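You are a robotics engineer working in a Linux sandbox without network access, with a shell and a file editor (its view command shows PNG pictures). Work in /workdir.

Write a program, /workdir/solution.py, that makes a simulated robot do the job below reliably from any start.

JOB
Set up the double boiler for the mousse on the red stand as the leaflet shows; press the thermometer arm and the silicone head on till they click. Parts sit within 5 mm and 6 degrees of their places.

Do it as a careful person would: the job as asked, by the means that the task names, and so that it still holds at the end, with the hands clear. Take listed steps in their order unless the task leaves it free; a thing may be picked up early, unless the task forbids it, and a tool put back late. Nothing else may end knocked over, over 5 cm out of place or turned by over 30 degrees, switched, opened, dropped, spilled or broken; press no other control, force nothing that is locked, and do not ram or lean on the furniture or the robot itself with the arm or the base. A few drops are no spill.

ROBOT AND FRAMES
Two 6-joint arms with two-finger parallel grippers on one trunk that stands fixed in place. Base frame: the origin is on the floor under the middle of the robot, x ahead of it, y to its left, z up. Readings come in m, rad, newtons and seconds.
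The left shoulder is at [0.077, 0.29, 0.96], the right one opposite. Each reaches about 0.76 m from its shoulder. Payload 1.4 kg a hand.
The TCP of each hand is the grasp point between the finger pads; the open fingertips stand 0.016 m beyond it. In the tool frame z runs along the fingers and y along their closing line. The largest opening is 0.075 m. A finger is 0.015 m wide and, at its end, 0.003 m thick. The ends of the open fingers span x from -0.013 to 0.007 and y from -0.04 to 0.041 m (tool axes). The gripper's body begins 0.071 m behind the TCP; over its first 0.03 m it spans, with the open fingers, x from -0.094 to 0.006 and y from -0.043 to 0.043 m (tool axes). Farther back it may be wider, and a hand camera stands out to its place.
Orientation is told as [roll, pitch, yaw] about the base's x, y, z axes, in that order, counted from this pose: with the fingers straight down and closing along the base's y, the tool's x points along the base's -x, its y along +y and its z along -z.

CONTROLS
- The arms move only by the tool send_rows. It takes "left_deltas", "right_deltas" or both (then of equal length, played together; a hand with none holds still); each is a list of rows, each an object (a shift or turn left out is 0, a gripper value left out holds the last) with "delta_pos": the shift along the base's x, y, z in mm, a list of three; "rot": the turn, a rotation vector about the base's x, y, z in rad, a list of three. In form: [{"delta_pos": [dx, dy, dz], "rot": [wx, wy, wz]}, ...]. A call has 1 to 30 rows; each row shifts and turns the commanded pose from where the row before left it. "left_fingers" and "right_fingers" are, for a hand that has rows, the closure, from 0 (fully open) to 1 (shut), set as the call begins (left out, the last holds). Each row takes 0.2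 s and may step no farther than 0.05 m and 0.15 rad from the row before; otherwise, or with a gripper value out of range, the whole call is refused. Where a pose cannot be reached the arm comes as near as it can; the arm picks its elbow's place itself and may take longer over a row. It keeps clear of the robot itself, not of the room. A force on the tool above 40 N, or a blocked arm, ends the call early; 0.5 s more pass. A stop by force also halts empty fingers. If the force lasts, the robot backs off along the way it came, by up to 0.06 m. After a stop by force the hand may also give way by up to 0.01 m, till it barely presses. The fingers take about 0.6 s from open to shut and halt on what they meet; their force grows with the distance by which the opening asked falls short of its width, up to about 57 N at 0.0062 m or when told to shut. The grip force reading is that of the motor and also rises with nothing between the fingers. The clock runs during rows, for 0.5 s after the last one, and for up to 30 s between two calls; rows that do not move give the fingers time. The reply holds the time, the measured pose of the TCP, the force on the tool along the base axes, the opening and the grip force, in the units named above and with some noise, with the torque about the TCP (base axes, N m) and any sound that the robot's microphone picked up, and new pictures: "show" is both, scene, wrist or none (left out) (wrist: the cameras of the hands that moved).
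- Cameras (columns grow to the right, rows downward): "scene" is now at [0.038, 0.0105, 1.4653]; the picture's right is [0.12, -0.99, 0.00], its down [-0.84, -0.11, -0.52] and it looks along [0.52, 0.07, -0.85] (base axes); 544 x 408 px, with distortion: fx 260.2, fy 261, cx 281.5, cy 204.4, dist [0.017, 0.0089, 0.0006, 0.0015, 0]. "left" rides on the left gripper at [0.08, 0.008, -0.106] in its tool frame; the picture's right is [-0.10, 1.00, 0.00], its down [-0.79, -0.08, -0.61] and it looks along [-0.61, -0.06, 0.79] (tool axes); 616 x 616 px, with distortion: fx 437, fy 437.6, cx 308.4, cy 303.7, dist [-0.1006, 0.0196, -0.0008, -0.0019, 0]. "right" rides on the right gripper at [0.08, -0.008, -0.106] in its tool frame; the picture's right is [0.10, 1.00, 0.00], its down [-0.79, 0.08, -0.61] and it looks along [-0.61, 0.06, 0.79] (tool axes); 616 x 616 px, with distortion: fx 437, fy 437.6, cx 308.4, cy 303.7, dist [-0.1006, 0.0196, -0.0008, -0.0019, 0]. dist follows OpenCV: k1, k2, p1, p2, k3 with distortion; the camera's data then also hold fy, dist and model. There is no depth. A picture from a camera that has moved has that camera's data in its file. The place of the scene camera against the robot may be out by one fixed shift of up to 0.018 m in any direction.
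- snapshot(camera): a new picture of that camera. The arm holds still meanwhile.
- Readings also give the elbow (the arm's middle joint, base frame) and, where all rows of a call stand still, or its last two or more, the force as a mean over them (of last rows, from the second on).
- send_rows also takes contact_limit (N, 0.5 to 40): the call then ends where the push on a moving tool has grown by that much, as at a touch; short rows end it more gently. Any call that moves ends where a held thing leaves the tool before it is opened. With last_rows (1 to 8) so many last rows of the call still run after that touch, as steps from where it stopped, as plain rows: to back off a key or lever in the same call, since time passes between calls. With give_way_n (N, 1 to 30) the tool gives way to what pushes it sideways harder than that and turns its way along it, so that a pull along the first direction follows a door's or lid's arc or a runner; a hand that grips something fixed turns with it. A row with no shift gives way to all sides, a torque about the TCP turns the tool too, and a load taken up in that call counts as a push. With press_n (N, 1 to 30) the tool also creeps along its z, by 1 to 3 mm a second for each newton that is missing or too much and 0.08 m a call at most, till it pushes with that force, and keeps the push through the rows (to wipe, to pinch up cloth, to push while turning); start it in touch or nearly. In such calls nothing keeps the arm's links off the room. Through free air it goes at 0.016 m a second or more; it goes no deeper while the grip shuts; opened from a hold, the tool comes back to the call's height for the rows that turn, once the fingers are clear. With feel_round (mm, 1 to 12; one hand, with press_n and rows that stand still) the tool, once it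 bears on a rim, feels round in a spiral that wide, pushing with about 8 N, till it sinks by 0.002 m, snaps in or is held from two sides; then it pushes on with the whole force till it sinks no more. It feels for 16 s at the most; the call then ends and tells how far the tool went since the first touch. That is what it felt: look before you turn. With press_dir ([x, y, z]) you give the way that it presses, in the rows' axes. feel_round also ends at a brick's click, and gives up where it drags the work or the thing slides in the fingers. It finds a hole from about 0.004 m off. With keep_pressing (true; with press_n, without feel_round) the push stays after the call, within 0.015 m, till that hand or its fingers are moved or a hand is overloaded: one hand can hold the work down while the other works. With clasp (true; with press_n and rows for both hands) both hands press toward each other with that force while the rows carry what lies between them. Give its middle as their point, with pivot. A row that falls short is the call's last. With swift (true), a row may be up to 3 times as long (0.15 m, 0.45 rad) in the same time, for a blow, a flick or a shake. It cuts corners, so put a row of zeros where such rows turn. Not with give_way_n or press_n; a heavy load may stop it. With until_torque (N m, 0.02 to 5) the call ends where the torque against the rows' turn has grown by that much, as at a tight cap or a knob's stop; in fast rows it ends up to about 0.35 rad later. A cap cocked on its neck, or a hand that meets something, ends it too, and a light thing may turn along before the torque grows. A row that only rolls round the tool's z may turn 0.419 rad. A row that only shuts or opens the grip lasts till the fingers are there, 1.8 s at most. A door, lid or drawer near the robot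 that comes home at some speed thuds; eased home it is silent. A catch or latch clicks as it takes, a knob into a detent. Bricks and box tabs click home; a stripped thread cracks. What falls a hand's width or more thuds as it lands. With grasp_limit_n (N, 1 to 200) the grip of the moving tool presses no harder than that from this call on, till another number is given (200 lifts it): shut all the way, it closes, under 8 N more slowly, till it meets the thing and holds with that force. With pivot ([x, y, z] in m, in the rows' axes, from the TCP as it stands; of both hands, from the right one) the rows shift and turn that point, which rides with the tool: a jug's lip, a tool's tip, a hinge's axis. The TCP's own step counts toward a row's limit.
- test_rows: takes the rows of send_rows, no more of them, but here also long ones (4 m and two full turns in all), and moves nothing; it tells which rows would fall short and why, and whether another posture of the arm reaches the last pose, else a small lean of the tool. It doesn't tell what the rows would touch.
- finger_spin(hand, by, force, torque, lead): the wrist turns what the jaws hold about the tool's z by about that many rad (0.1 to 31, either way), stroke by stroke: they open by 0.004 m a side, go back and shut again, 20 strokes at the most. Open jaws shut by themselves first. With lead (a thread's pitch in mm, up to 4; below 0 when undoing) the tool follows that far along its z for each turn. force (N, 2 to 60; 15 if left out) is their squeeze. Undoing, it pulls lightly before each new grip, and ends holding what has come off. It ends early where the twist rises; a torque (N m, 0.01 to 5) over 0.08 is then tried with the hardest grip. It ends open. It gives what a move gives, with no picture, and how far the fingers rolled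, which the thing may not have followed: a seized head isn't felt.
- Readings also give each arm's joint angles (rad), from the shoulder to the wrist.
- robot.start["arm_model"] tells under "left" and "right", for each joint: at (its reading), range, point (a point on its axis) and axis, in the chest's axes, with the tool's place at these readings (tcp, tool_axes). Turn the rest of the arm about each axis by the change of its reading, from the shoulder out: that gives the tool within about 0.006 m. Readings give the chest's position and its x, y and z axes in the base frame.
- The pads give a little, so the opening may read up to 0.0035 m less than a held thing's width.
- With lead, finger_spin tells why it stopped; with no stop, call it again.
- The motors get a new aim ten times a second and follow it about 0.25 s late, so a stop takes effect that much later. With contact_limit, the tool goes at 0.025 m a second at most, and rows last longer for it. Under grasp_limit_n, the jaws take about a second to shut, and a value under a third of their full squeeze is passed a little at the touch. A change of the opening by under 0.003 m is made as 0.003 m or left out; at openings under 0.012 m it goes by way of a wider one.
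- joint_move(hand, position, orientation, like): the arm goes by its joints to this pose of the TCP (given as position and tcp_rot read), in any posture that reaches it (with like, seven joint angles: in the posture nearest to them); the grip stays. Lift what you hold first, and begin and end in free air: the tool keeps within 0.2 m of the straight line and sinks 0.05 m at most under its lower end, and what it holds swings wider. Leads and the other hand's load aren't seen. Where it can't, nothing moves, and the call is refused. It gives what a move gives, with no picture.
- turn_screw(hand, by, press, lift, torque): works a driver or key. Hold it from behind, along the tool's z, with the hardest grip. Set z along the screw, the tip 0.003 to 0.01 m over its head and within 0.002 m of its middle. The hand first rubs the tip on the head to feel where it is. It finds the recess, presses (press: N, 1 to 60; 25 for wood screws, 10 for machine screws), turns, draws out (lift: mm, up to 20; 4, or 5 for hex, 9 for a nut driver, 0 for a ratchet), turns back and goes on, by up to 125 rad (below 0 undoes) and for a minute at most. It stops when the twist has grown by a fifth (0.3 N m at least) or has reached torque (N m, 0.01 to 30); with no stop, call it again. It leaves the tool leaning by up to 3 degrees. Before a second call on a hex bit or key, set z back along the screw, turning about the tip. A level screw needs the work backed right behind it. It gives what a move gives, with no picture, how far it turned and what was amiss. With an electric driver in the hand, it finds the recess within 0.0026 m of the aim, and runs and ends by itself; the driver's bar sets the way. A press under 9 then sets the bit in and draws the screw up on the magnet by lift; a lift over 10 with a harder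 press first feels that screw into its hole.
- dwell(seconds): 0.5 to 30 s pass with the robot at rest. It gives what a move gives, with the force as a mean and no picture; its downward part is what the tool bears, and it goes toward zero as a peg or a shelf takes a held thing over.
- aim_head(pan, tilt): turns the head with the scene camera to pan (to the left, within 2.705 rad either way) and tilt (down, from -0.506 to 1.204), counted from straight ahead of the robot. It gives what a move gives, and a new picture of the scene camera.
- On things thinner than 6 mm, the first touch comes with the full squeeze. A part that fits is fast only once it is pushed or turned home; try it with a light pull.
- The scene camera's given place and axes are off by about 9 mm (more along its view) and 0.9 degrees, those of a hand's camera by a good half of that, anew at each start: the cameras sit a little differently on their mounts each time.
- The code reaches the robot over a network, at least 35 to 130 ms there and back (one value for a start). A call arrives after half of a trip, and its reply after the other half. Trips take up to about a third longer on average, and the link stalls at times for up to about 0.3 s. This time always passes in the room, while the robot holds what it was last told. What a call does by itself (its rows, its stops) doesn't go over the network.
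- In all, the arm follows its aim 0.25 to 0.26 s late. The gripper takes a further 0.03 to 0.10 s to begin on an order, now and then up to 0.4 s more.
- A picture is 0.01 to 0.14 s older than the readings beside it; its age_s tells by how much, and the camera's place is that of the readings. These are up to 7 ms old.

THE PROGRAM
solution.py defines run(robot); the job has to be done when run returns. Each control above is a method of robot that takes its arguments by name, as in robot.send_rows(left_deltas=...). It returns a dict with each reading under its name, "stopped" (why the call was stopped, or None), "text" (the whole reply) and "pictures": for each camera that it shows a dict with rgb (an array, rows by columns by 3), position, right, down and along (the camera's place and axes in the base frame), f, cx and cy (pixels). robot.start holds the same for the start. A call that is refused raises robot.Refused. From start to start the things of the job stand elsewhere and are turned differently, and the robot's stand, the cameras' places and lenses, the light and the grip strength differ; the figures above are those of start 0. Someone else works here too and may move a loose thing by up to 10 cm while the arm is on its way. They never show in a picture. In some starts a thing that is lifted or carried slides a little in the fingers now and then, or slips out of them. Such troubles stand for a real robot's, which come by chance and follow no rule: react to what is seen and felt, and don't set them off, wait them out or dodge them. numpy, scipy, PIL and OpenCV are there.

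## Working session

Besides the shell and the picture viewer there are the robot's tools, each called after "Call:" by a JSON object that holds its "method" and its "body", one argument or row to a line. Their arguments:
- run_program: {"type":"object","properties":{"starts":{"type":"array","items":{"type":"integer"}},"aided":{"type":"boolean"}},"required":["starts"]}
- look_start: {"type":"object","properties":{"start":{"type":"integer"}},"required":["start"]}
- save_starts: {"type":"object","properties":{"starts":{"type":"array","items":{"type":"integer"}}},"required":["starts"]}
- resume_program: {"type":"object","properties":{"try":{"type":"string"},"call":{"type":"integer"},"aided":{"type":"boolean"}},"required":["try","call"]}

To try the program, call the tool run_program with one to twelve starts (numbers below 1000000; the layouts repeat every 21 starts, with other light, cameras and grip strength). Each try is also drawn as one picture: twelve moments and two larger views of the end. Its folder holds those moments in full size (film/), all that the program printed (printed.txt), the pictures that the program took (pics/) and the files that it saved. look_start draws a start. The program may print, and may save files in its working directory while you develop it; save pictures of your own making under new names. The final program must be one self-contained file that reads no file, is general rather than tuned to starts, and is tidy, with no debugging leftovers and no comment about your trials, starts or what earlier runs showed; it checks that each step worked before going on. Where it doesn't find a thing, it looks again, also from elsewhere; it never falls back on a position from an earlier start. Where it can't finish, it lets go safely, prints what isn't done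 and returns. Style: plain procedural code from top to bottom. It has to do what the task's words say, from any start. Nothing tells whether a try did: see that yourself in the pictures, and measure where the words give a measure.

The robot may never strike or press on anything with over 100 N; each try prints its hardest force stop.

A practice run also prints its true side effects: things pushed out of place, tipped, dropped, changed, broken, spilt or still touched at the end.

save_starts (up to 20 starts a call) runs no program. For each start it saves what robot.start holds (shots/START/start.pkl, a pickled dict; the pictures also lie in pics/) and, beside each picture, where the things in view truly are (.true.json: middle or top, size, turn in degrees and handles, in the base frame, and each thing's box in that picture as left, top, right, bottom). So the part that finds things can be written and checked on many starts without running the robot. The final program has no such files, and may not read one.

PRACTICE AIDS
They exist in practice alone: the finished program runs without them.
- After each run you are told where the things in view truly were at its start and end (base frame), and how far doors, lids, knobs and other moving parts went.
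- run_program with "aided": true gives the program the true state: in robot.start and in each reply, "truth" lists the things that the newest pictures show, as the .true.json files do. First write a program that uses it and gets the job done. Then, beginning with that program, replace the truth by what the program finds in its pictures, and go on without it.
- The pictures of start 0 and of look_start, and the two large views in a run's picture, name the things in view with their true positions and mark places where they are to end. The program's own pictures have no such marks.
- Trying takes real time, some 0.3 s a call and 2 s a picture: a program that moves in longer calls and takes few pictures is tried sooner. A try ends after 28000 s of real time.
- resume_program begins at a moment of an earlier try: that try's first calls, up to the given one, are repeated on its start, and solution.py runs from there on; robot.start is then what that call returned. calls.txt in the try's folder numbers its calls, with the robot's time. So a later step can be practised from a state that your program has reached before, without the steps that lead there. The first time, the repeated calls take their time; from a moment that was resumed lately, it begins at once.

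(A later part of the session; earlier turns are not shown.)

```bash
cd /workdir && wc -l src/*
```

```text
   44 src/00_head.py
  118 src/10_geom.py
  218 src/20_shapes.py
  163 src/30_state.py
  249 src/40_vision.py
  330 src/50_plan.py
  149 src/60_motion.py
  259 src/70_find.py
  171 src/80_skills.py
   82 src/90_run.py
 1783 total
```

```bash
cd /workdir && cat src/00* src/10* src/20* src/30*
```

```text
"""Sets up the double boiler on the red stand as the leaflet shows.

The outlines of the known parts are fitted to the pictures. One Kalman filter keeps the
places of all things together with the errors of the arms and cameras. Each part is picked
up, seen again in the fingers, brought over its place, put in and checked.
Frames are 4 x 4 matrices in metres; shapes are written in millimetres.
"""
from functools import lru_cache
from itertools import permutations
from types import SimpleNamespace

import cv2
import numpy as np
from scipy.sparse.csgraph import dijkstra
from scipy.spatial import ConvexHull
from scipy.spatial.transform import Rotation

X, Y, UP = np.eye(3)
TABLE = 0.74
SIDE = {"left": 1.0, "right": -1.0}
OTHER = {"left": "right", "right": "left"}

# The arm: link lengths, joint ranges, stiffness (N m / rad) and the lead that overcomes friction (rad).
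UPPER_ARM, WRIST = 0.264, 0.074
FOREARM = np.array([-0.06, 0, 0.245])
TOOL = np.array([0.044, 0, 0.1663])
LOWEST = np.array([-1.3, -0.7, 0.42, -1.48, 0.1, -2.0])
HIGHEST = np.array([1.5, 1.95, 2.7, 1.49, 3.04, 2.0])
LINK_MASS = np.array([1.47, 0.98, 0.47, 0.40, 0.75])
STIFFNESS = np.array([80.0, 80, 80, 10, 10, 10])
FRICTION = np.array([5, 20, 16, 16, 10, 11]) / 1000
OPEN = 0.075
FINGERTIP = 0.012 * UP
HOLDER = np.array([0.1045, 0.0677, 0.013])

# Sections of a finger: z, front x, back x, inner y, outer y (mm, y from the pad).
FINGER = np.array([(-70, 5.5, -88, 5, 23), (-45, 5.4, -62.3, 3.55, 20.94), (-12.54, 5.23, -29.59, 0.83, 7.55),
                   (1.68, 5.16, -19, 0.46, 5.06), (14.52, 5.1, -5.65, 0.12, 2.81)])


class Setback(Exception):
    """A step did not work out."""


# ---------------------------------------------------------------- frames and kinematics

def rx(a):
    c, s = np.cos(a), np.sin(a)
    return np.array([[1, 0, 0], [0, c, -s], [0, s, c]])


def ry(a):
    c, s = np.cos(a), np.sin(a)
    return np.array([[c, 0, s], [0, 1, 0], [-s, 0, c]])


def rz(a):
    c, s = np.cos(a), np.sin(a)
    return np.array([[c, -s, 0], [s, c, 0], [0, 0, 1]])


def frame(p=(0, 0, 0), R=None):
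    T = np.eye(4)
    T[:3, 3] = p
    if R is not None:
        T[:3, :3] = R
    return T


def inverse(T):
    return frame(-T[:3, :3].T @ T[:3, 3], T[:3, :3].T)


def apply(T, points):
    return np.asarray(points) @ T[:3, :3].T + T[:3, 3]


def shifted(T, by):
    return frame(T[:3, 3] + by, T[:3, :3])


def twist(d):
    """The frame of a small shift d[:3] and turn d[3:]."""
    return frame(d[:3], cv2.Rodrigues(np.array(d[3:], float))[0])


def untwist(T):
    return np.r_[T[:3, 3], Rotation.from_matrix(T[:3, :3]).as_rotvec()]


def adjoint(T):
    """Takes a small motion told in the frame T into the frame that T is told in."""
    A = np.zeros((6, 6))
    A[:3, :3] = A[3:, 3:] = T[:3, :3]
    A[:3, 3:] = np.cross(T[:3, 3], T[:3, :3].T).T
    return A


def unit(v):
    return v / (np.linalg.norm(v, axis=-1, keepdims=True) + 1e-12)


def turn_onto(a, b):
    """The least turn that takes the direction a to the direction b."""
    axis = np.cross(a, b)
    return cv2.Rodrigues(unit(axis) * np.arctan2(np.linalg.norm(axis), a @ b))[0]


def turned(T, R, about):
    return frame(about + R @ (T[:3, 3] - about), R @ T[:3, :3])


def joint_frames(hand, q):
    """Points and axes of the six joints, and the frame of the tool."""
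    s = SIDE[hand]
    base = np.array([0.06, 0.3 * s, 0.96])
    R = rz(-s * q[0])
    across = R[:, 1]
    shoulder = base + 0.02 * R[:, 0]
    R = R @ ry(q[1])
    elbow = shoulder + UPPER_ARM * R[:, 2]
    R = R @ ry(q[2])
    wrist = elbow + R @ FOREARM
    R = R @ ry(q[3])
    centre = wrist + WRIST * R[:, 2]
    swing = -s * R[:, 0]
    R = R @ rx(-s * (q[4] - np.pi / 2)) @ rz(-s * q[5])
    points = np.array([base, shoulder, elbow, wrist, centre, centre])
    axes = np.array([-s * UP, across, across, across, swing, -s * R[:, 2]])
    return points, axes, frame(centre + R @ TOOL, R)


def forward(hand, q):
    return joint_frames(hand, q)[2]


def jacobian(hand, q, point=None):
    """Shift of a point on the tool, and the tool's turn, for each joint (base axes)."""
    points, axes, T = joint_frames(hand, q)
    point = T[:3, 3] if point is None else point
    return np.vstack([np.cross(axes, point - points).T, axes.T])


def joints_for(hand, T):
    """Joint angles for one or many tool frames; beyond reach the elbow angle falls below its range."""
    s = SIDE[hand]
    R = T[..., :3, :3]
    x, y, z = np.moveaxis(T[..., :3, 3] - R @ TOOL - [0.06, 0.3 * s, 0.96], -1, 0)
    pan = np.arctan2(y, x)
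    cos, sin = np.cos(pan)[..., None], np.sin(pan)[..., None]
    ahead, across = cos * R[..., 0, :] + sin * R[..., 1, :], cos * R[..., 1, :] - sin * R[..., 0, :]
    pitch = np.arctan2(ahead[..., 2], R[..., 2, 2]) % (2 * np.pi)
    swing = -np.arcsin(np.clip(across[..., 2], -1, 1))
    roll = np.arctan2(across[..., 0], across[..., 1])
    out, up = np.hypot(x, y) - 0.02 - WRIST * np.sin(pitch), z - WRIST * np.cos(pitch)
    fore, crook = np.linalg.norm(FOREARM), np.arctan2(-FOREARM[0], FOREARM[2])
    k = (out * out + up * up - UPPER_ARM ** 2 - fore ** 2) / (2 * UPPER_ARM * fore)
    bend = np.arccos(np.clip(k, -1, 1)) - np.maximum(k - 1, 0)
    lift = np.arctan2(out, up) - np.arctan2(fore * np.sin(bend), UPPER_ARM + fore * np.cos(bend))
    return np.stack([-s * pan, lift, bend + crook, pitch - lift - bend - crook, np.pi / 2 - s * swing, -s * roll], -1)


# ---------------------------------------------------------------- shapes of the things

def loft(rings, hides=True, spacing=2.0, crease=0.6):
    """A surface through rings of points: samples of its edges, and its hull for telling what it hides.

    A sample holds its place, its direction, the normals of its two faces, whether it is sharp, and its length.
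    """
    rings = np.array(rings, float) / 1000
    V = np.concatenate([0 * rings[:1] + rings[0].mean(0), rings, 0 * rings[:1] + rings[-1].mean(0)])
    W = np.roll(V, -1, 1)
    N = unit(np.cross(W[1:] - V[:-1], V[1:] - W[:-1]) * 1e6)
    a, b, n1, n2 = [np.vstack([around.reshape(-1, 3), along.reshape(-1, 3)]) for around, along in
                    [(V[1:-1], V[1:-2]), (W[1:-1], V[2:-1]), (N[:-1], N[1:-1]), (N[1:], np.roll(N, 1, 1)[1:-1])]]
    length = np.linalg.norm(b - a, axis=1)
    n = np.maximum(1, (1000 * length / spacing + 0.377).astype(int))
    i = np.repeat(np.arange(len(n)), n)
    share = (np.arange(len(i)) - (np.cumsum(n) - n)[i] + 0.5) / n[i]
    sharp = (n1 * n2).sum(1) < np.cos(crease)
    edges = np.c_[a[i] + (b - a)[i] * share[:, None], np.c_[unit(b - a), n1, n2, sharp, length / n][i]]
    corners = rings[:, ::max(1, rings.shape[1] // 24)].reshape(-1, 3)
    return edges, [np.unique(ConvexHull(corners).equations.round(5), axis=0)] if hides else []


def lathe(profile, x=0, y=0, n=48, **options):
    a = np.arange(n) * 2 * np.pi / n
    return loft([np.c_[x + r * np.cos(a), y + r * np.sin(a), z + 0 * a] for r, z in profile], **options)


def block(profile, x=0, y=0, **options):
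    corners = [(1, 1), (-1, 1), (-1, -1), (1, -1)]
    return loft([[(x + a * u / 2, y + b * v / 2, z) for a, b in corners] for u, v, z in profile], **options)


def plate(u, v, height, radii):
    corners = [(1, 1), (-1, 1), (-1, -1), (1, -1)]
    return loft([[(a * (u / 2 - r) + (r - inset) * np.cos(t), b * (v / 2 - r) + (r - inset) * np.sin(t), z)
                  for i, ((a, b), r) in enumerate(zip(corners, radii)) for t in np.linspace(i, i + 1, 8) * np.pi / 2]
                 for inset, z in [(1, 0), (0, 1), (0, height - 1), (1, height)]], spacing=4, crease=1)


def pot_handle(side):
    half = [(22, 61)] + [(11 + 11 * np.cos(a), 77 + 11 * np.sin(a)) for a in np.linspace(0, np.pi / 2, 5)]
    path = side * np.array(half + [(-x, y) for x, y in half[::-1]])
    a = np.arange(12) * np.pi / 6
    return loft([np.c_[x - 2.6 * dy * np.cos(a), y + 2.6 * dx * np.cos(a), 56 + 2.6 * np.sin(a)]
                 for (x, y), (dx, dy) in zip(path, unit(np.gradient(path, axis=0)))], hides=False, crease=3)


def above(piece, z, hides=True):
    """Only those edges of a piece that lie above z."""
    return piece[0][piece[0][:, 2] > z / 1000], piece[1] if hides else []


def box(u, v, bottom, top, x=0, y=0, corner=0, wall=1e4, lean=0):
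    """A solid to keep clear of: its frame, then its half sizes, corner radius, wall and padding."""
    middle = np.array([x, y, (bottom + top) / 2]) / 1000
    return frame(middle, ry(lean)), np.array([u / 2, v / 2, (top - bottom) / 2, corner, wall, 0]) / 1000


def drum(r, bottom, top, x=0, y=0, wall=1e4):
    return box(2 * r, 2 * r, bottom, top, x, y, r, wall)


def grips(centre, closing, down, past, width, cost=0.0, pitches=range(-40, 51, 5), best=15):
    """Ways to pinch a thing from above, for both senses of the closing line and many leans of the tool.

    The fingertips end `past` mm below the centre.
    """
    found = []
    centre, down = np.array(centre) / 1000, np.array(down, float)
    for y in (closing, -closing):
        for pitch in pitches:
            R = np.c_[np.cross(y, down), y, down] @ ry(-np.radians(pitch))
            pad = np.array([-0.3 * past, 0, 16 - past]) / 1000
            tips = (np.array([[0.005, 0, 0.016], [-0.005, 0, 0.016]]) - pad) @ R.T @ down
            tool = frame(centre - R @ pad + (past / 1000 - tips.max()) * down, R)
            found.append(SimpleNamespace(tool=tool, centre=centre, width=width / 1000,
                                         cost=cost + ((pitch - best) / 50) ** 2))
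    return found


def kind(pieces, solids=(), flat=False, **facts):
    """What is known of a sort of thing.

    turns: how often it looks alike in a full turn; rests: the turns about its y in which it can lie;
    lead: how deep it goes into its place; play: how far off it may be on entering; press: the push that seats it.
    """
    edges = np.vstack([piece[0] for piece in pieces])
    size = np.ptp(edges[:, :3], axis=0)
    points = edges[:1, :3]
    apart = np.full(len(edges), np.inf)
    for _ in range(70):
        apart = np.minimum(apart, np.linalg.norm(edges[:, :3] - points[-1], axis=1))
        points = np.vstack([points, edges[apart.argmax(), :3]])
    usual = dict(turns=1, yaws=np.pi, rests=[0], floor=0.0, colour=(0, 0, 0), grips=[], mass=0.02, squeeze=200,
                 lead=0.0, play=0.001, press=2, clicks=False, vessel=False, glass=False, mouth=None, match=0.55)
    hulls = sum([piece[1] for piece in pieces], [])
    return SimpleNamespace(edges=edges, hulls=hulls, screens=hulls[int(flat):], solids=solids, points=points,
                           core=(points + np.roll(points, 7, 0) + np.roll(points, 19, 0)) / 3, flat=flat,
                           middle=edges[:, :3].min(0) + size / 2, radius=np.linalg.norm(size) / 2,
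                           **{**usual, **facts})


def flat_grips(thickness, stations):
    """Grips on the narrow sides of a flat utensil, at stations of (z, width, cost)."""
    return sum([grips((0, 0, z), Y, X, thickness / 2 - 1, width, cost) for z, width, cost in stations], [])


def catalogue():
    stand = kind(
        [plate(170, 340, 6, [42, 42, 20.7, 20.7]),
         above(lathe([(72.2, 6), (72.2, 13.9), (68, 13.9), (66.3, 11), (66.3, 6)], 0, 82.5, n=96), 6.1, False),
         above(lathe([(32.7, 6), (32.7, 13.9), (28.7, 13.9), (27.3, 11), (27.3, 6)], -40.8, -97.4), 6.1, False),
         above(lathe([(7, 6), (7, 149)], 0, -27.75, n=24), 6.1),
         block([(8, 8, 149), (8, 8, 160.3), (4.2, 4.2, 163)], 0, -27.75),
         above(block([(14.6, 34.7, 6), (14.6, 34.7, 49), (9.8, 29.9, 49), (6.6, 26.7, 46)], 52, -67.5), 6.1),
         above(block([(17.5, 28.7, 6), (17.5, 28.7, 49), (12.7, 23.9, 49), (9.5, 20.7, 46)], 52, -132.5), 6.1)],
        [box(170, 340, -10, 6, corner=20), drum(72.2, 0, 14, 0, 82.5, 6), drum(32.7, 0, 14, -40.8, -97.4, 5.4),
         drum(7, 0, 163, 0, -27.75), box(14.6, 34.7, 0, 49, 52, -67.5), box(17.5, 28.7, 0, 49, 52, -132.5)],
        flat=True, colour=(-0.45, 0.7, -0.33))
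    lean = np.radians(35)
    leaflet = kind(
        [loft([np.array([(2, 210, z), (-2, 210, z), (-2, -210, z), (2, -210, z)]) @ ry(lean).T + [-3, 0, 133]
               for z in (-161, 161)], spacing=6)],
        [box(14, 430, -28, 299, lean=lean), box(193, 420, 0, 3)], colour=(0.35, 0.05, -0.06), yaws=0.6)
    platter = kind([plate(60, 180, 8, [12.5] * 4)], [box(60, 180, -10, 8, corner=12)],
                   flat=True, turns=2, colour=(0.45, 0.03, -0.05))
    rest = kind(
        [block([(280, 200, 0), (280, 200, 8)], spacing=4), lathe([(15.7, 8), (15.7, 107)], 104.5, 67.7, n=32)],
        [box(280, 200, -10, 8), drum(16, 0, 107, 104.5, 67.7), box(8, 110, 0, 20, 51, -41.5),
         box(8, 110, 0, 20, -70, -41.5), box(8, 66, 0, 20, -62, 62), box(8, 66, 0, 20, -102, 62)],
        flat=True, colour=(-0.5, 0.2, -0.21))
    sag = ry(np.radians(11))
    pot = kind(
        [lathe([(57, 0), (62.3, 2.3), (64.6, 7.5), (64.6, 69)], n=72, crease=3),
         lathe([(65.3 + 3.5 * np.cos(a), 69.6 + 2.4 * np.sin(a)) for a in np.radians(range(-90, 200, 30))], n=72, crease=3),
         above(lathe([(60.3, 0), (60.3, 5.9)], n=72), 1, False), pot_handle(1), pot_handle(-1)],
        [drum(65, 0, 71, wall=3), drum(68.5, 68, 71, wall=6), drum(62, 0, 3),
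         box(50, 26, 53, 59, 0, 78), box(50, 26, 53, 59, 0, -78)],
        grips=sum([grips(rz(a) @ [63.5, 0, 62], rz(a) @ sag @ X, rz(a) @ sag @ -UP, 14, 7, 0, range(0, 51, 10), 20)
                   for a in np.radians(range(-50, 51, 10))], []),
        turns=2, mass=0.3, lead=0.008, play=0.0015, press=3, vessel=True, mouth=(0.0635, 0.071), match=0.5,
        colour=(-0.1, 0.03, -0.03))
    bowl = kind(
        [lathe([(36, 0), (57.6, 12.5), (58.5, 36.6)], n=72, crease=3),
         lathe([(58.5, 36.6), (71.3, 41.3), (72.2, 62.4)], n=72, crease=3),
         lathe([(76.3, 62.4), (76.3, 66), (71.6, 66), (71.6, 62.4)], n=72)],
        [drum(45, 0, 4), drum(59, 4, 40, wall=5), drum(72, 37, 43, wall=17), drum(74, 40, 66, wall=4)],
        grips=grips((73.5, 0, 58), ry(0.05) @ X, ry(0.05) @ -UP, 11, 5, pitches=range(0, 66, 5), best=20),
        turns=24, mass=0.25, lead=0.038, play=0.0015, press=3, vessel=True, glass=True)
    cup = kind(
        [lathe([(23, 0), (25.1, 0.9), (26, 3), (26, 42), (22.8, 42), (22.8, 30)], crease=1)], [drum(26, 0, 42)],
        grips=grips((0, 0, 29), Y, -UP, 13, 52, pitches=range(-20, 51, 5), best=20),
        turns=24, mass=0.08, squeeze=20, lead=0.008, vessel=True, colour=(-0.1, 0.24, -0.45))
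    chunk = kind(
        [block([(26, 26, 0), (26, 26, 5), (20.8, 20.8, 15.2)], spacing=1.5)], [box(26, 26, 0, 6), box(23, 23, 0, 15)],
        grips=grips((0, 0, 5), Y, -UP, 3.5, 26, best=20) + grips((0, 0, 5), Y, UP, 6, 26, 1)
        + grips((0, 0, 5), Y, X, 6, 26, 1),
        turns=4, rests=[0, 104, 180], mass=0.01, squeeze=15, colour=(-0.75, 0.16, -0.12))
    arm = kind(
        [block([(17.7, 75.8, 0), (17.7, 75.8, 14)], 0, 29), lathe([(10.3, 0), (10.3, 14), (6, 14), (2.5, 10)], 0, 75.3, n=32),
         above(block([(8, 8, 10), (8, 8, 14)]), 13.9, False)],
        [box(17.7, 76, 0, 14, 0, 29), drum(10.3, 0, 14, 0, 75.3)],
        grips=sum([grips((0, y, 7), X, down, 5, 17.7, y / 20) for y in (1, 15, 35, 55) for down in (UP, -UP)]
                  + [grips((0, 30, 7), UP, down, 6, 14, 4) for down in (X, -X)], []),
        rests=[0, 90, -90, 180], lead=0.014, play=0.0007, press=3, clicks=True, colour=(-0.8, 0.02, -0.01))
    thermometer = kind(
        [lathe([(0.5, 0), (1.55, 2), (1.55, 94)], n=16, crease=1), lathe([(4.7, 94), (4.7, 104)], n=24),
         lathe([(19.4, 104), (19.4, 114)])],
        [drum(2, 0, 104), drum(19.4, 104, 114)],
        grips=sum([grips((0, 0, 109), Y, ry(a) @ -UP, 8, 38.8, pitches=[15]) for a in np.radians(range(0, 181, 6))], [])
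        + sum([grips((0, 0, z), Y, ry(a) @ -UP, 4, 3, 4, pitches=[15])
               for z in (25, 85) for a in np.radians(range(60, 181, 10))], []),
        turns=36, rests=[80, 155, 180], squeeze=30, lead=0.094, press=1)
    handle = kind(
        [block([(5.7, 14, 0), (9, 20, 6), (9, 20, 148.5)]), block([(4, 12.7, 148.5), (4, 12.7, 172), (2.5, 8, 177)])],
        [box(9, 20, 0, 148.5), box(4, 12.7, 148, 177)],
        grips=flat_grips(9, [(138, 20, 0), (120, 20, 0.3), (100, 20, 1), (70, 20, 1), (45, 20, 1.5)]),
        turns=2, rests=[90], floor=0.02, lead=0.043, play=0.0007, press=4, colour=(0.58, 0.02, -0.01))
    head = kind(
        [block([(11, 39.7, 0), (11, 50, 5.1), (11, 50, 45.5), (5.1, 50, 67.8), (3.6, 39.8, 76)])], [box(11, 50, 0, 76)],
        grips=flat_grips(11, [(16, 50, 0.2), (26, 50, 0), (34, 50, 0), (42, 50, 0.2)]),
        turns=2, rests=[90], floor=0.02, lead=0.028, play=0.0007, press=3, clicks=True, colour=(0.05, -0.02, 0.095))
    beech = kind(
        [block([(5.6, 17.5, 0), (6, 26, 6), (6, 26, 130)]),
         block([(6, 26, 130), (5.5, 44.5, 174), (5.5, 48.4, 222), (5.5, 37.5, 230)])],
        [box(6, 26, 0, 135), box(6, 38, 135, 160), box(6, 47, 160, 230)],
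        grips=flat_grips(6, [(212, 47.6, 0.2), (198, 46.5, 0), (184, 45.3, 0), (118, 26, 0), (90, 26, 0.5), (60, 26, 1.5)]),
        turns=2, rests=[90], floor=0.02, lead=0.043, play=0.0007, press=4, colour=(0.3, 0.16, -0.27))
    return {"stand": stand, "leaflet": leaflet, "rest": rest, "platter": platter, "pot": pot, "bowl": bowl, "cup": cup,
            "beech spatula": beech, "spatula handle": handle, "silicone head": head, "thermometer arm": arm,
            "chunk 1": chunk, "chunk 2": chunk, "chunk 3": chunk, "thermometer": thermometer}


def leaflet_steps():
    """The parts in the leaflet's order, each with the thing that it goes on and its frame on that thing."""
    steps = [("pot", "stand", (0, 82.5, 8), 0), ("bowl", "pot", (0, 0, 34), 0)]
    steps += [(f"chunk {i + 1}", "stand", rz(a) @ [0, 24, 0] + [0, 82.5, 47], a)
              for i, a in enumerate(np.radians([-120, 120, 0]))]
    steps += [("cup", "stand", (-40.8, -97.4, 7.5), 0), ("thermometer arm", "stand", (0, -27.75, 149), 0),
              ("thermometer", "thermometer arm", (0, 75.3, -80), 0), ("spatula handle", "stand", (52, -132.5, 7.5), 0),
              ("silicone head", "spatula handle", (0, 0, 149), 0), ("beech spatula", "stand", (52, -67.5, 7.5), 0)]
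    return {name: (base, frame(np.array(p) / 1000, rz(a))) for name, base, p, a in steps}


@lru_cache(maxsize=None)
def finger_shape(width):
    pieces = []
    for side in (1, -1):
        rings = [[(x, side * (500 * width + y), z) for x, y in
                  [(front, outer), (back, min(outer, inner + 3)), (back, inner), (front, inner)][::side]]
                 for z, front, back, inner, outer in FINGER]
        edges, hulls = above(loft(rings, spacing=1, crease=3), -40)
        edges[edges[:, 2] > 0.01, 13] *= 3
        pieces.append((edges, hulls))
    return kind(pieces)


# ---------------------------------------------------------------- what is known, and how well

# An arm's 30 entries in the filter: per joint its zero, its chance error, its give under load
# and its backlash; then the shift of its camera on the mount.
ZERO, CHANCE, GIVE, BACKLASH, MOUNT = np.arange(30).reshape(5, 6)
CHANCE_SPREAD = np.array([1.0, 1.2, 1.5, 2, 2, 2]) / 1000
ARM_USUAL = np.r_[np.zeros(12), 0, 4, 4, 0, 0, 0, 2.5, 1, 0.3, 0.3, 1.2, 1.2, np.zeros(6)] / 1000
ARM_SPREAD = np.r_[17, 32, 38, 42, 22, 42, 1000 * CHANCE_SPREAD, 0.1, 3, 4, 15, 10, 10,
                   0.7, 0.7, 0.8, 1, 0.8, 0.8, 3, 3, 5.5, 6, 6, 6] / 1000
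SCENE = np.arange(60, 66)
SCENE_SPREAD = np.array([8, 8, 12, 12, 12, 12]) / 1000


def new_world(robot):
    kinds = catalogue()
    w = SimpleNamespace(robot=robot, rng=np.random.default_rng(0), steps=leaflet_steps(), arms={}, things={},
                        surveyed=False, left_limit=0.42, greys={"scene": [], "left": [], "right": []}, heard="")
    for i, hand in enumerate(SIDE):
        q = joints_for(hand, read_tool(robot.start, hand))
        mount = inverse(read_tool(robot.start, hand)) @ read_camera(robot.start["pictures"][hand])
        w.arms[hand] = SimpleNamespace(at=30 * i, q=q, aim=q, slack=np.zeros(6), bias=np.zeros(6),
                                       friction=FRICTION.copy(), mount=mount, width=OPEN, held=None, bound=[])
    for i, name in enumerate(kinds):
        w.things[name] = SimpleNamespace(name=name, kind=kinds[name], at=66 + 6 * i + np.arange(6),
                                         pose=None, hand=None, handled=False, clicked=False, missed=False, merits=[], heading=X)
    w.x = np.r_[ARM_USUAL, ARM_USUAL, np.zeros(6 + 6 * len(kinds))]
    w.P = np.diag(np.r_[ARM_SPREAD, ARM_SPREAD, SCENE_SPREAD, np.ones(6 * len(kinds))] ** 2)
    take_readings(w, robot.start)
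    return w


def read_tool(reply, hand):
    R = Rotation.from_euler("xyz", reply[hand + "_tcp_rot"]).as_matrix()
    return frame(reply[hand + "_position"], R @ np.diag([-1.0, 1, -1]))


def read_camera(shot):
    return frame(shot["position"], Rotation.from_matrix(np.c_[shot["right"], shot["down"], shot["along"]]).as_matrix())


def take_readings(w, reply):
    """Notes where the arms have got to; the farther an arm went, the more its chance errors are new."""
    w.heard += str(reply.get("heard", ""))
    for hand, arm in w.arms.items():
        q = joints_for(hand, read_tool(reply, hand))
        moved = np.maximum(np.abs(q - arm.q) - 0.001, 0)
        kept = np.exp(-np.minimum(moved / 0.03, 0.15) - np.linalg.norm(moved) / 0.6)
        i = arm.at + CHANCE
        w.x[i] *= kept
        w.P[i] *= kept[:, None]
        w.P[:, i] *= kept
        w.P[i, i] += (1 - kept ** 2) * CHANCE_SPREAD ** 2
        arm.slack = np.clip(arm.slack + (q - arm.q) / 0.003, -1, 1)
        arm.q, arm.width = q, reply[hand + "_width"]
    return reply


def weight_torque(hand, q):
    points, axes, T = joint_frames(hand, q)
    middles = np.vstack([(points[1:4] + points[2:5]) / 2, points[4], apply(T, [-0.04, 0, -0.09])])
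    levers = np.einsum("jlk,jk->jl", middles - points[:, None], np.cross(axes, UP))
    return 9.81 * np.triu(levers, -1) @ LINK_MASS


def joint_error(w, hand, q, slack):
    x = w.x[w.arms[hand].at:]
    return x[ZERO] + x[CHANCE] + x[GIVE] * weight_torque(hand, q) - x[BACKLASH] * slack


def true_joints(w, hand):
    arm = w.arms[hand]
    return arm.q + joint_error(w, hand, arm.q, arm.slack)


def tool_pose(w, hand):
    return forward(hand, true_joints(w, hand))


def tool_sway(w, hand):
    """How the tool moves with each entry of the filter."""
    arm = w.arms[hand]
    J = jacobian(hand, true_joints(w, hand), np.zeros(3))
    sway = np.zeros((6, len(w.x)))
    sway[:, arm.at:arm.at + 24] = np.hstack([J, J, J * weight_torque(hand, arm.q), -J * arm.slack])
    return sway


def camera_mount(w, hand):
    return w.arms[hand].mount @ twist(w.x[w.arms[hand].at + MOUNT])


def camera_pose(w, pic):
    if pic.camera == "scene":
        return pic.told @ twist(w.x[SCENE])
    return tool_pose(w, pic.camera) @ camera_mount(w, pic.camera)


def camera_sway(w, pic):
    on_hand = pic.camera in SIDE
    sway = tool_sway(w, pic.camera) if on_hand else np.zeros((6, len(w.x)))
    sway[:, w.arms[pic.camera].at + MOUNT if on_hand else SCENE] = adjoint(camera_pose(w, pic))
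    return sway


def pose_of(w, thing):
    """A thing's frame in the room; that of a held thing is kept against the tool."""
    return tool_pose(w, thing.hand) @ thing.pose if thing.hand else thing.pose


def thing_sway(w, thing):
    sway = tool_sway(w, thing.hand) if thing.hand else np.zeros((6, len(w.x)))
    sway[:, thing.at] = adjoint(pose_of(w, thing))
    return sway


def known(w):
    return [thing for thing in w.things.values() if thing.pose is not None]


def doubt(T, about, axes, spread):
    """The covariance of a frame that may shift along the axes and turn round them about a point."""
    A = adjoint(inverse(T) @ frame(about, axes))
    return A @ np.diag(np.square(spread)) @ A.T


def set_pose(w, thing, T, covariance, hand=None):
    thing.pose, thing.hand, thing.missed = T, hand, False
    w.P[thing.at] = 0
    w.P[:, thing.at] = 0
    loosen(w, thing, covariance)


def loosen(w, thing, covariance):
    w.P[np.ix_(thing.at, thing.at)] += covariance


def correct(w, A, covariance, change, information):
    """The filter's step for a fit that moved a frame by `change`; A ties that frame to the entries."""
    PA = w.P @ A.T
    w.x += PA @ np.linalg.solve(covariance, change)
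    w.P -= PA @ information @ np.linalg.solve(np.eye(6) + covariance @ information, PA.T)
    w.P = (w.P + w.P.T) / 2
    for thing in known(w):
        thing.pose = thing.pose @ twist(w.x[thing.at])
    w.x[SCENE[-1] + 1:] = 0


def goal_of(w, thing):
    base, T = w.steps[thing.name]
    return pose_of(w, w.things[base]) @ T


def place_error(w, thing):
    """Shift and turn of a part against its place."""
    errors = [untwist(T) for T in inverse(goal_of(w, thing)) @ pose_of(w, thing) @ alike(thing)]
    return min(errors, key=lambda error: np.linalg.norm(error[3:])) * [1, 1, 1, 1, 1, thing.kind.turns < 10]


def is_near(w, thing, aside, height, turn):
    error = place_error(w, thing)
    return np.linalg.norm(error[:2]) < aside and abs(error[2]) < height and np.linalg.norm(error[3:]) < turn
```

```bash
cd /workdir && cat src/40* 
```

```text
# ---------------------------------------------------------------- fitting outlines to pictures

WAYS = 12
BODY_ROW = 458


def tones(rgb):
    """Brightness, redness and blueness on a log scale, so that light and shade matter little."""
    mix = np.array([[1 / 3, 1, -0.4], [1 / 3, -1, -0.4], [1 / 3, 0, 0.8]], np.float32)
    return np.log(cv2.GaussianBlur(np.asarray(rgb, np.float32), (0, 0), 0.7) + 25) @ mix


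def edge_distances(image, usable):
    """For each direction of edge, every pixel's distance to the nearest such edge; and the picture's grain."""
    smooth = cv2.GaussianBlur(image, (0, 0), 0.7)
    gx, gy = cv2.Sobel(smooth, -1, 1, 0) / 8, cv2.Sobel(smooth, -1, 0, 1) / 8
    xx, yy, xy = (gx * gx).sum(2), (gy * gy).sum(2), (gx * gy).sum(2)
    strength, angle = np.sqrt(xx + yy), np.arctan2(2 * xy, xx - yy) / 2
    grain = max(np.percentile(strength[usable], 35), 0.002)
    gx, gy = [(50 * strength * f(angle) / grain).astype(np.int16) for f in (np.cos, np.sin)]
    edge = (cv2.Canny(gx, gy, 110, 180, L2gradient=True) > 0) & usable
    maps = [~(edge & (np.abs(np.cos(angle - k * np.pi / WAYS)) > np.cos(0.3))) for k in range(WAYS)]
    return np.stack([cv2.distanceTransform(m.astype(np.uint8), cv2.DIST_L2, 3) for m in maps]), grain


def study(shot, camera):
    image = tones(shot["rgb"])[:None if camera == "scene" else BODY_ROW]
    far, grain = edge_distances(image, np.ones(image.shape[:2], bool))
    return SimpleNamespace(camera=camera, image=image, far=far, grain=grain, told=read_camera(shot), dist=shot["dist"],
                           focal=np.array([shot["f"], shot["fy"]]), centre=np.array([shot["cx"], shot["cy"]]))


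def photograph(w, *cameras):
    """Pictures of the scene camera or of the hands' cameras, taken at rest together with fresh readings."""
    still = {("left" if camera == "scene" else camera) + "_deltas": [{"delta_pos": [0, 0, 0]}] for camera in cameras}
    reply = take_readings(w, w.robot.send_rows(show="scene" if "scene" in cameras else "wrist", **still))
    return [study(reply["pictures"][camera], camera) for camera in cameras]


def project(pic, points):
    z = np.maximum(points[..., 2], 1e-3)
    x, y = points[..., 0] / z, points[..., 1] / z
    r = np.minimum(x * x + y * y, 3)
    k1, k2, p1, p2 = pic.dist[:4]
    scale = 1 + r * (k1 + k2 * r)
    return np.stack([x * scale + 2 * p1 * x * y + p2 * (r + 2 * x * x),
                     y * scale + 2 * p2 * x * y + p1 * (r + 2 * y * y)], -1) * pic.focal + pic.centre


def behind(hulls, eye, points, grow, hollow=False):
    """Which points the hulls hide from the eye; a hollow one does not hide what is in it."""
    hidden = np.zeros(len(points), bool)
    for faces in hulls:
        a, b = faces[:, :3] @ eye + faces[:, 3] - grow, points @ faces[:, :3].T + faces[:, 3] - grow
        i = np.flatnonzero(~((a > 0) & (b > 0)).any(1) & ((b > 0).any(1) | (not hollow)))
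        share = a / (a - b[i] + 1e-12)
        hidden[i] |= np.where(a > 0, share, 0).max(1) < np.where(b[i] > 0, share, 1).min(1)
    return hidden


def blockers(w, pic, but=None):
    """The things, fingers and arms that may stand in a camera's way, in its frame."""
    to_camera = inverse(camera_pose(w, pic))
    shapes = [(thing.kind, to_camera @ pose_of(w, thing)) for thing in known(w)
              if thing is not but and not thing.kind.glass]
    balls = []
    for hand, arm in w.arms.items():
        shapes.append((finger_shape(round(arm.width, 3)), to_camera @ tool_pose(w, hand)))
        if hand != pic.camera:
            balls.append(arm_balls(hand, true_joints(w, hand), tool_balls(hand, OPEN)[:23]))
    balls = np.vstack(balls)
    return shapes, np.c_[apply(to_camera, balls[:, :3]), balls[:, 3]]


def in_sight(pic, points, blocking=((), np.zeros((0, 4)))):
    pixels = project(pic, points)
    seen = (points[:, 2] > 0.02) & (pixels > 4).all(1) & (pixels < np.array(pic.image.shape[1::-1]) - 5).all(1)
    rays = unit(points)
    for shape, T in blocking[0]:
        near = seen & (np.linalg.norm(np.cross(rays, apply(T, shape.middle)), axis=1) < shape.radius + 0.06)
        seen[near] = ~behind(shape.screens, inverse(T)[:3, 3], apply(inverse(T), points[near]), 0.0007, shape.vessel)
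    middles, radii = blocking[1][:, :3], blocking[1][:, 3]
    along = rays @ middles.T
    covered = (along > 0) & (along < np.linalg.norm(points, axis=1)[:, None])
    return seen & ~(covered & ((middles ** 2).sum(1) - along ** 2 < radii ** 2)).any(1)


def showing(shape, eye):
    """The edge samples that show from a place in the shape's frame; inner edges count for less than the outline."""
    edges = shape.edges
    toward = unit(eye - edges[:, :3])
    first, second = (toward * edges[:, 6:9]).sum(1), (toward * edges[:, 9:12]).sum(1)
    outline = (first > 0) != (second > 0)
    keep = outline | ((edges[:, 12] > 0) & (first > 0.12) & (second > 0.12))
    edges = edges[keep]
    edges[~outline[keep], 13] *= 0.4
    points = edges[:, :3]
    hidden = behind(shape.hulls, eye, points, -0.0004)
    if shape.mouth:
        radius, height = shape.mouth
        crossing = points + (eye - points) * (height - points[:, 2:]) / (eye[2] - points[:, 2:])
        hidden &= np.maximum(np.hypot(*points.T[:2]), np.hypot(*crossing.T[:2])) > radius
    return edges[~hidden]


def imaged(pic, edges, T):
    """Pixels, normals and lengths of edge samples, and how the pixels move with the frame."""
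    points = apply(T, edges[:, :3])
    pixels = project(pic, points)
    D = np.stack([(project(pic, points + 1e-5 * T[:3, k]) - pixels) / 1e-5 for k in range(3)], -1)
    along = np.einsum("nij,nj->ni", D, edges[:, 3:6])
    moves = np.concatenate([D, np.cross(edges[:, None, :3], D)], 2)
    return pixels, unit(along) @ [[0, 1], [-1, 0]], np.linalg.norm(along, axis=1) * edges[:, 13], moves


def telling(normals, lengths, moves, covariance):
    """Shares of the samples in a score: those that alone pin some motion down count for more."""
    J = np.einsum("ni,nij->nj", normals, moves)
    lever = lengths * (J @ np.linalg.inv(J.T @ (J * lengths[:, None]) / 300 + np.linalg.inv(covariance)) * J).sum(1)
    return 0.6 * lengths / lengths.sum() + 0.4 * lever / lever.sum()


def rough_fit(rng, pic, edges, T, covariance):
    """Searches the likely frames for the one whose outline lies nearest to edges of the same direction."""
    pixels, normals, lengths, moves = imaged(pic, edges, T)
    k = np.searchsorted(np.cumsum(telling(normals, lengths, moves, covariance)), (np.arange(160) + 0.5) / 160)
    way = np.round(np.arctan2(normals[k, 1], normals[k, 0]) / np.pi * WAYS).astype(int) % WAYS
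    L = np.linalg.cholesky(covariance)
    _, reach, modes = np.linalg.svd((moves[k] @ L).reshape(-1, 6) / np.sqrt(len(k)), full_matrices=False)
    L = L @ modes.T
    shifts = (moves[k] @ L).reshape(-1, 6).T
    tries = rng.normal(size=(int(np.clip(100 * reach[0], 300, 2000)), 6)) * (reach > reach[0] / 4)
    slack = max(reach[0] / 5, 1.5)
    while True:
        at = (pixels[k] + 0.5 + (tries @ shifts).reshape(len(tries), -1, 2)).astype(int)
        far = pic.far[way, np.clip(at[..., 1], 0, pic.far.shape[1] - 1), np.clip(at[..., 0], 0, pic.far.shape[2] - 1)]
        score = (1 / (1 + (far / max(slack, 1.2)) ** 2)).mean(1) - 0.003 * (tries ** 2).sum(1)
        tries = np.repeat(tries[np.argsort(-score)[:30]], 12, 0)
        if slack < 0.5:
            return T @ twist(L @ tries[0])
        tries[1:] += rng.normal(size=tries[1:].shape) * np.minimum(0.6 * slack / (reach + 1e-9), 0.6)
        slack *= 0.8


def nearest_edges(pic, pixels, normals, reach):
    """How far along each normal the likeliest edge lies; far out where there is none."""
    steps = np.arange(-reach - 1, reach + 1.01, 0.5)
    profile = 0
    for aside in (-1.5, 0, 1.5):
        at = ((pixels + aside * normals @ [[0, 1], [-1, 0]])[:, None] + steps[:, None] * normals[:, None]).astype("f4")
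        profile = profile + cv2.remap(pic.image, at, None, cv2.INTER_CUBIC, borderMode=cv2.BORDER_REPLICATE) / 3
    slope = np.linalg.norm(profile[:, 2:] - profile[:, :-2], axis=2)
    a, b, c, steps = slope[:, :-2], slope[:, 1:-1], slope[:, 2:], steps[2:-2]
    merit = ((b >= a) & (b > c) & (b > 2.5 * pic.grain)) * np.sqrt(b) / (1 + (2 * steps / reach) ** 2)
    best = np.arange(len(pixels)), merit.argmax(1)
    a, b, c = a[best], b[best], c[best]
    return np.where(merit[best] > 0, steps[best[1]] + 0.25 * (a - c) / np.minimum(a - 2 * b + c, -1e-9), 99)


def fine_fit(pic, edges, T, expected, covariance):
    """Draws an outline onto the edges beside it; gives the frame, the share that matches and what was learnt."""
    prior = np.linalg.inv(covariance)
    for reach in (4, 3, 2, 2):
        pixels, normals, lengths, moves = imaged(pic, edges, T)
        J = np.einsum("ni,nij->nj", normals, moves)
        offsets = nearest_edges(pic, pixels, normals, reach)
        step, change = np.zeros(6), untwist(inverse(expected) @ T)
        for _ in range(4):
            weighted = J.T * lengths / 10 / (1 + ((offsets - J @ step) / (0.35 * reach)) ** 2) ** 2
            step = np.linalg.solve(weighted @ J + prior, weighted @ offsets - prior @ change)
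        T = T @ twist(step)
    change = untwist(inverse(expected) @ T)
    hits = np.clip(1.6 - np.abs(offsets - J @ step), 0, 1)
    by_direction = np.linalg.solve((normals.T * lengths) @ normals + np.eye(2), (normals.T * lengths * hits) @ normals)
    return SimpleNamespace(T=T, change=change, information=weighted @ J, surprise=change @ prior @ change,
                           match=telling(normals, lengths, moves, covariance) @ hits,
                           weakest=np.linalg.eigvals(by_direction).real.min())


def fit(rng, pic, shape, expected, covariance, blocking=((), np.zeros((0, 4))), tries=2, least=0.25):
    """The best fit of a shape near an expected frame (camera axes), or None if too little of it is in sight."""
    def sighted(T):
        edges = showing(shape, inverse(T)[:3, 3])
        seen = in_sight(pic, apply(T, edges[:, :3]), blocking)
        return edges[seen], edges[seen, 13].sum() / edges[:, 13].sum()

    edges, share = sighted(expected)
    if share < least:
        return None
    fits = [(fine_fit(pic, edges, expected, expected, covariance), share)]
    for _ in range(tries):
        if max(found.match for found, _ in fits) > 0.9:
            break
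        T = rough_fit(rng, pic, edges, expected, covariance)
        there, share = sighted(T)
        if share > 0.7 * least:
            fits.append((fine_fit(pic, there, rough_fit(rng, pic, there, T, covariance / 9), expected, covariance), share))
    best, best.share = max(fits, key=lambda pair: pair[0].match - 0.004 * pair[0].surprise)
    return best


def sighting(w, pic, thing, leeway=0, **options):
    """Fits a thing where the filter expects it, with more leeway if given."""
    pose, camera = pose_of(w, thing), camera_pose(w, pic)
    A = adjoint(inverse(pose)) @ (thing_sway(w, thing) - camera_sway(w, pic))
    middle = apply(pose, thing.kind.middle)
    blur = np.linalg.norm(middle - camera[:3, 3]) * 0.35 / pic.focal[0]
    axes = turn_onto(UP, unit(middle - camera[:3, 3]))
    spread = [blur, blur, blur * (2 + 0.12 / thing.kind.radius)] + [0.001 + blur / thing.kind.radius] * 3
    covariance = A @ w.P @ A.T + doubt(pose, middle, axes, spread) + leeway
    found = fit(w.rng, pic, thing.kind, inverse(camera) @ pose, covariance, blockers(w, pic, thing), **options)
    if found:
        found.A, found.covariance = A, covariance
    return found


def observe(w, pic, thing, leeway=None, **options):
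    """Takes a picture's word on a thing: True if it is seen, False if it is not there, None if out of sight.

    With leeway, the thing is taken to have moved within it if it then fits clearly better.
    """
    found = sighting(w, pic, thing, **options)
    if found is None:
        return None
    if leeway is not None and (found.match < 0.88 or found.surprise > 15):
        moved = sighting(w, pic, thing, leeway, **options)
        if moved.match > max(thing.kind.match, found.match + 0.07 - 0.003 * found.surprise) and moved.surprise < 35:
            found = moved
            loosen(w, thing, leeway)
    if found.match < thing.kind.match or found.surprise > 35:
        return False
    correct(w, found.A, found.covariance, found.change, found.information)
    return True


def observe_fingers(w, pic):
    """Learns from the outline of the fingers how a hand's camera sits on its mount."""
    arm = w.arms[pic.camera]
    mount = camera_mount(w, pic.camera)
    A = np.zeros((6, len(w.x)))
    A[:, arm.at + MOUNT] = -adjoint(mount)
    covariance = A @ w.P @ A.T + np.diag([0.0003] * 3 + [0.006] * 3) ** 2
    found = fit(w.rng, pic, finger_shape(round(arm.width, 3)), inverse(mount), covariance, tries=8)
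    if found and found.match > 0.6:
        correct(w, A, covariance, found.change, found.information)
        return True
    return False
```

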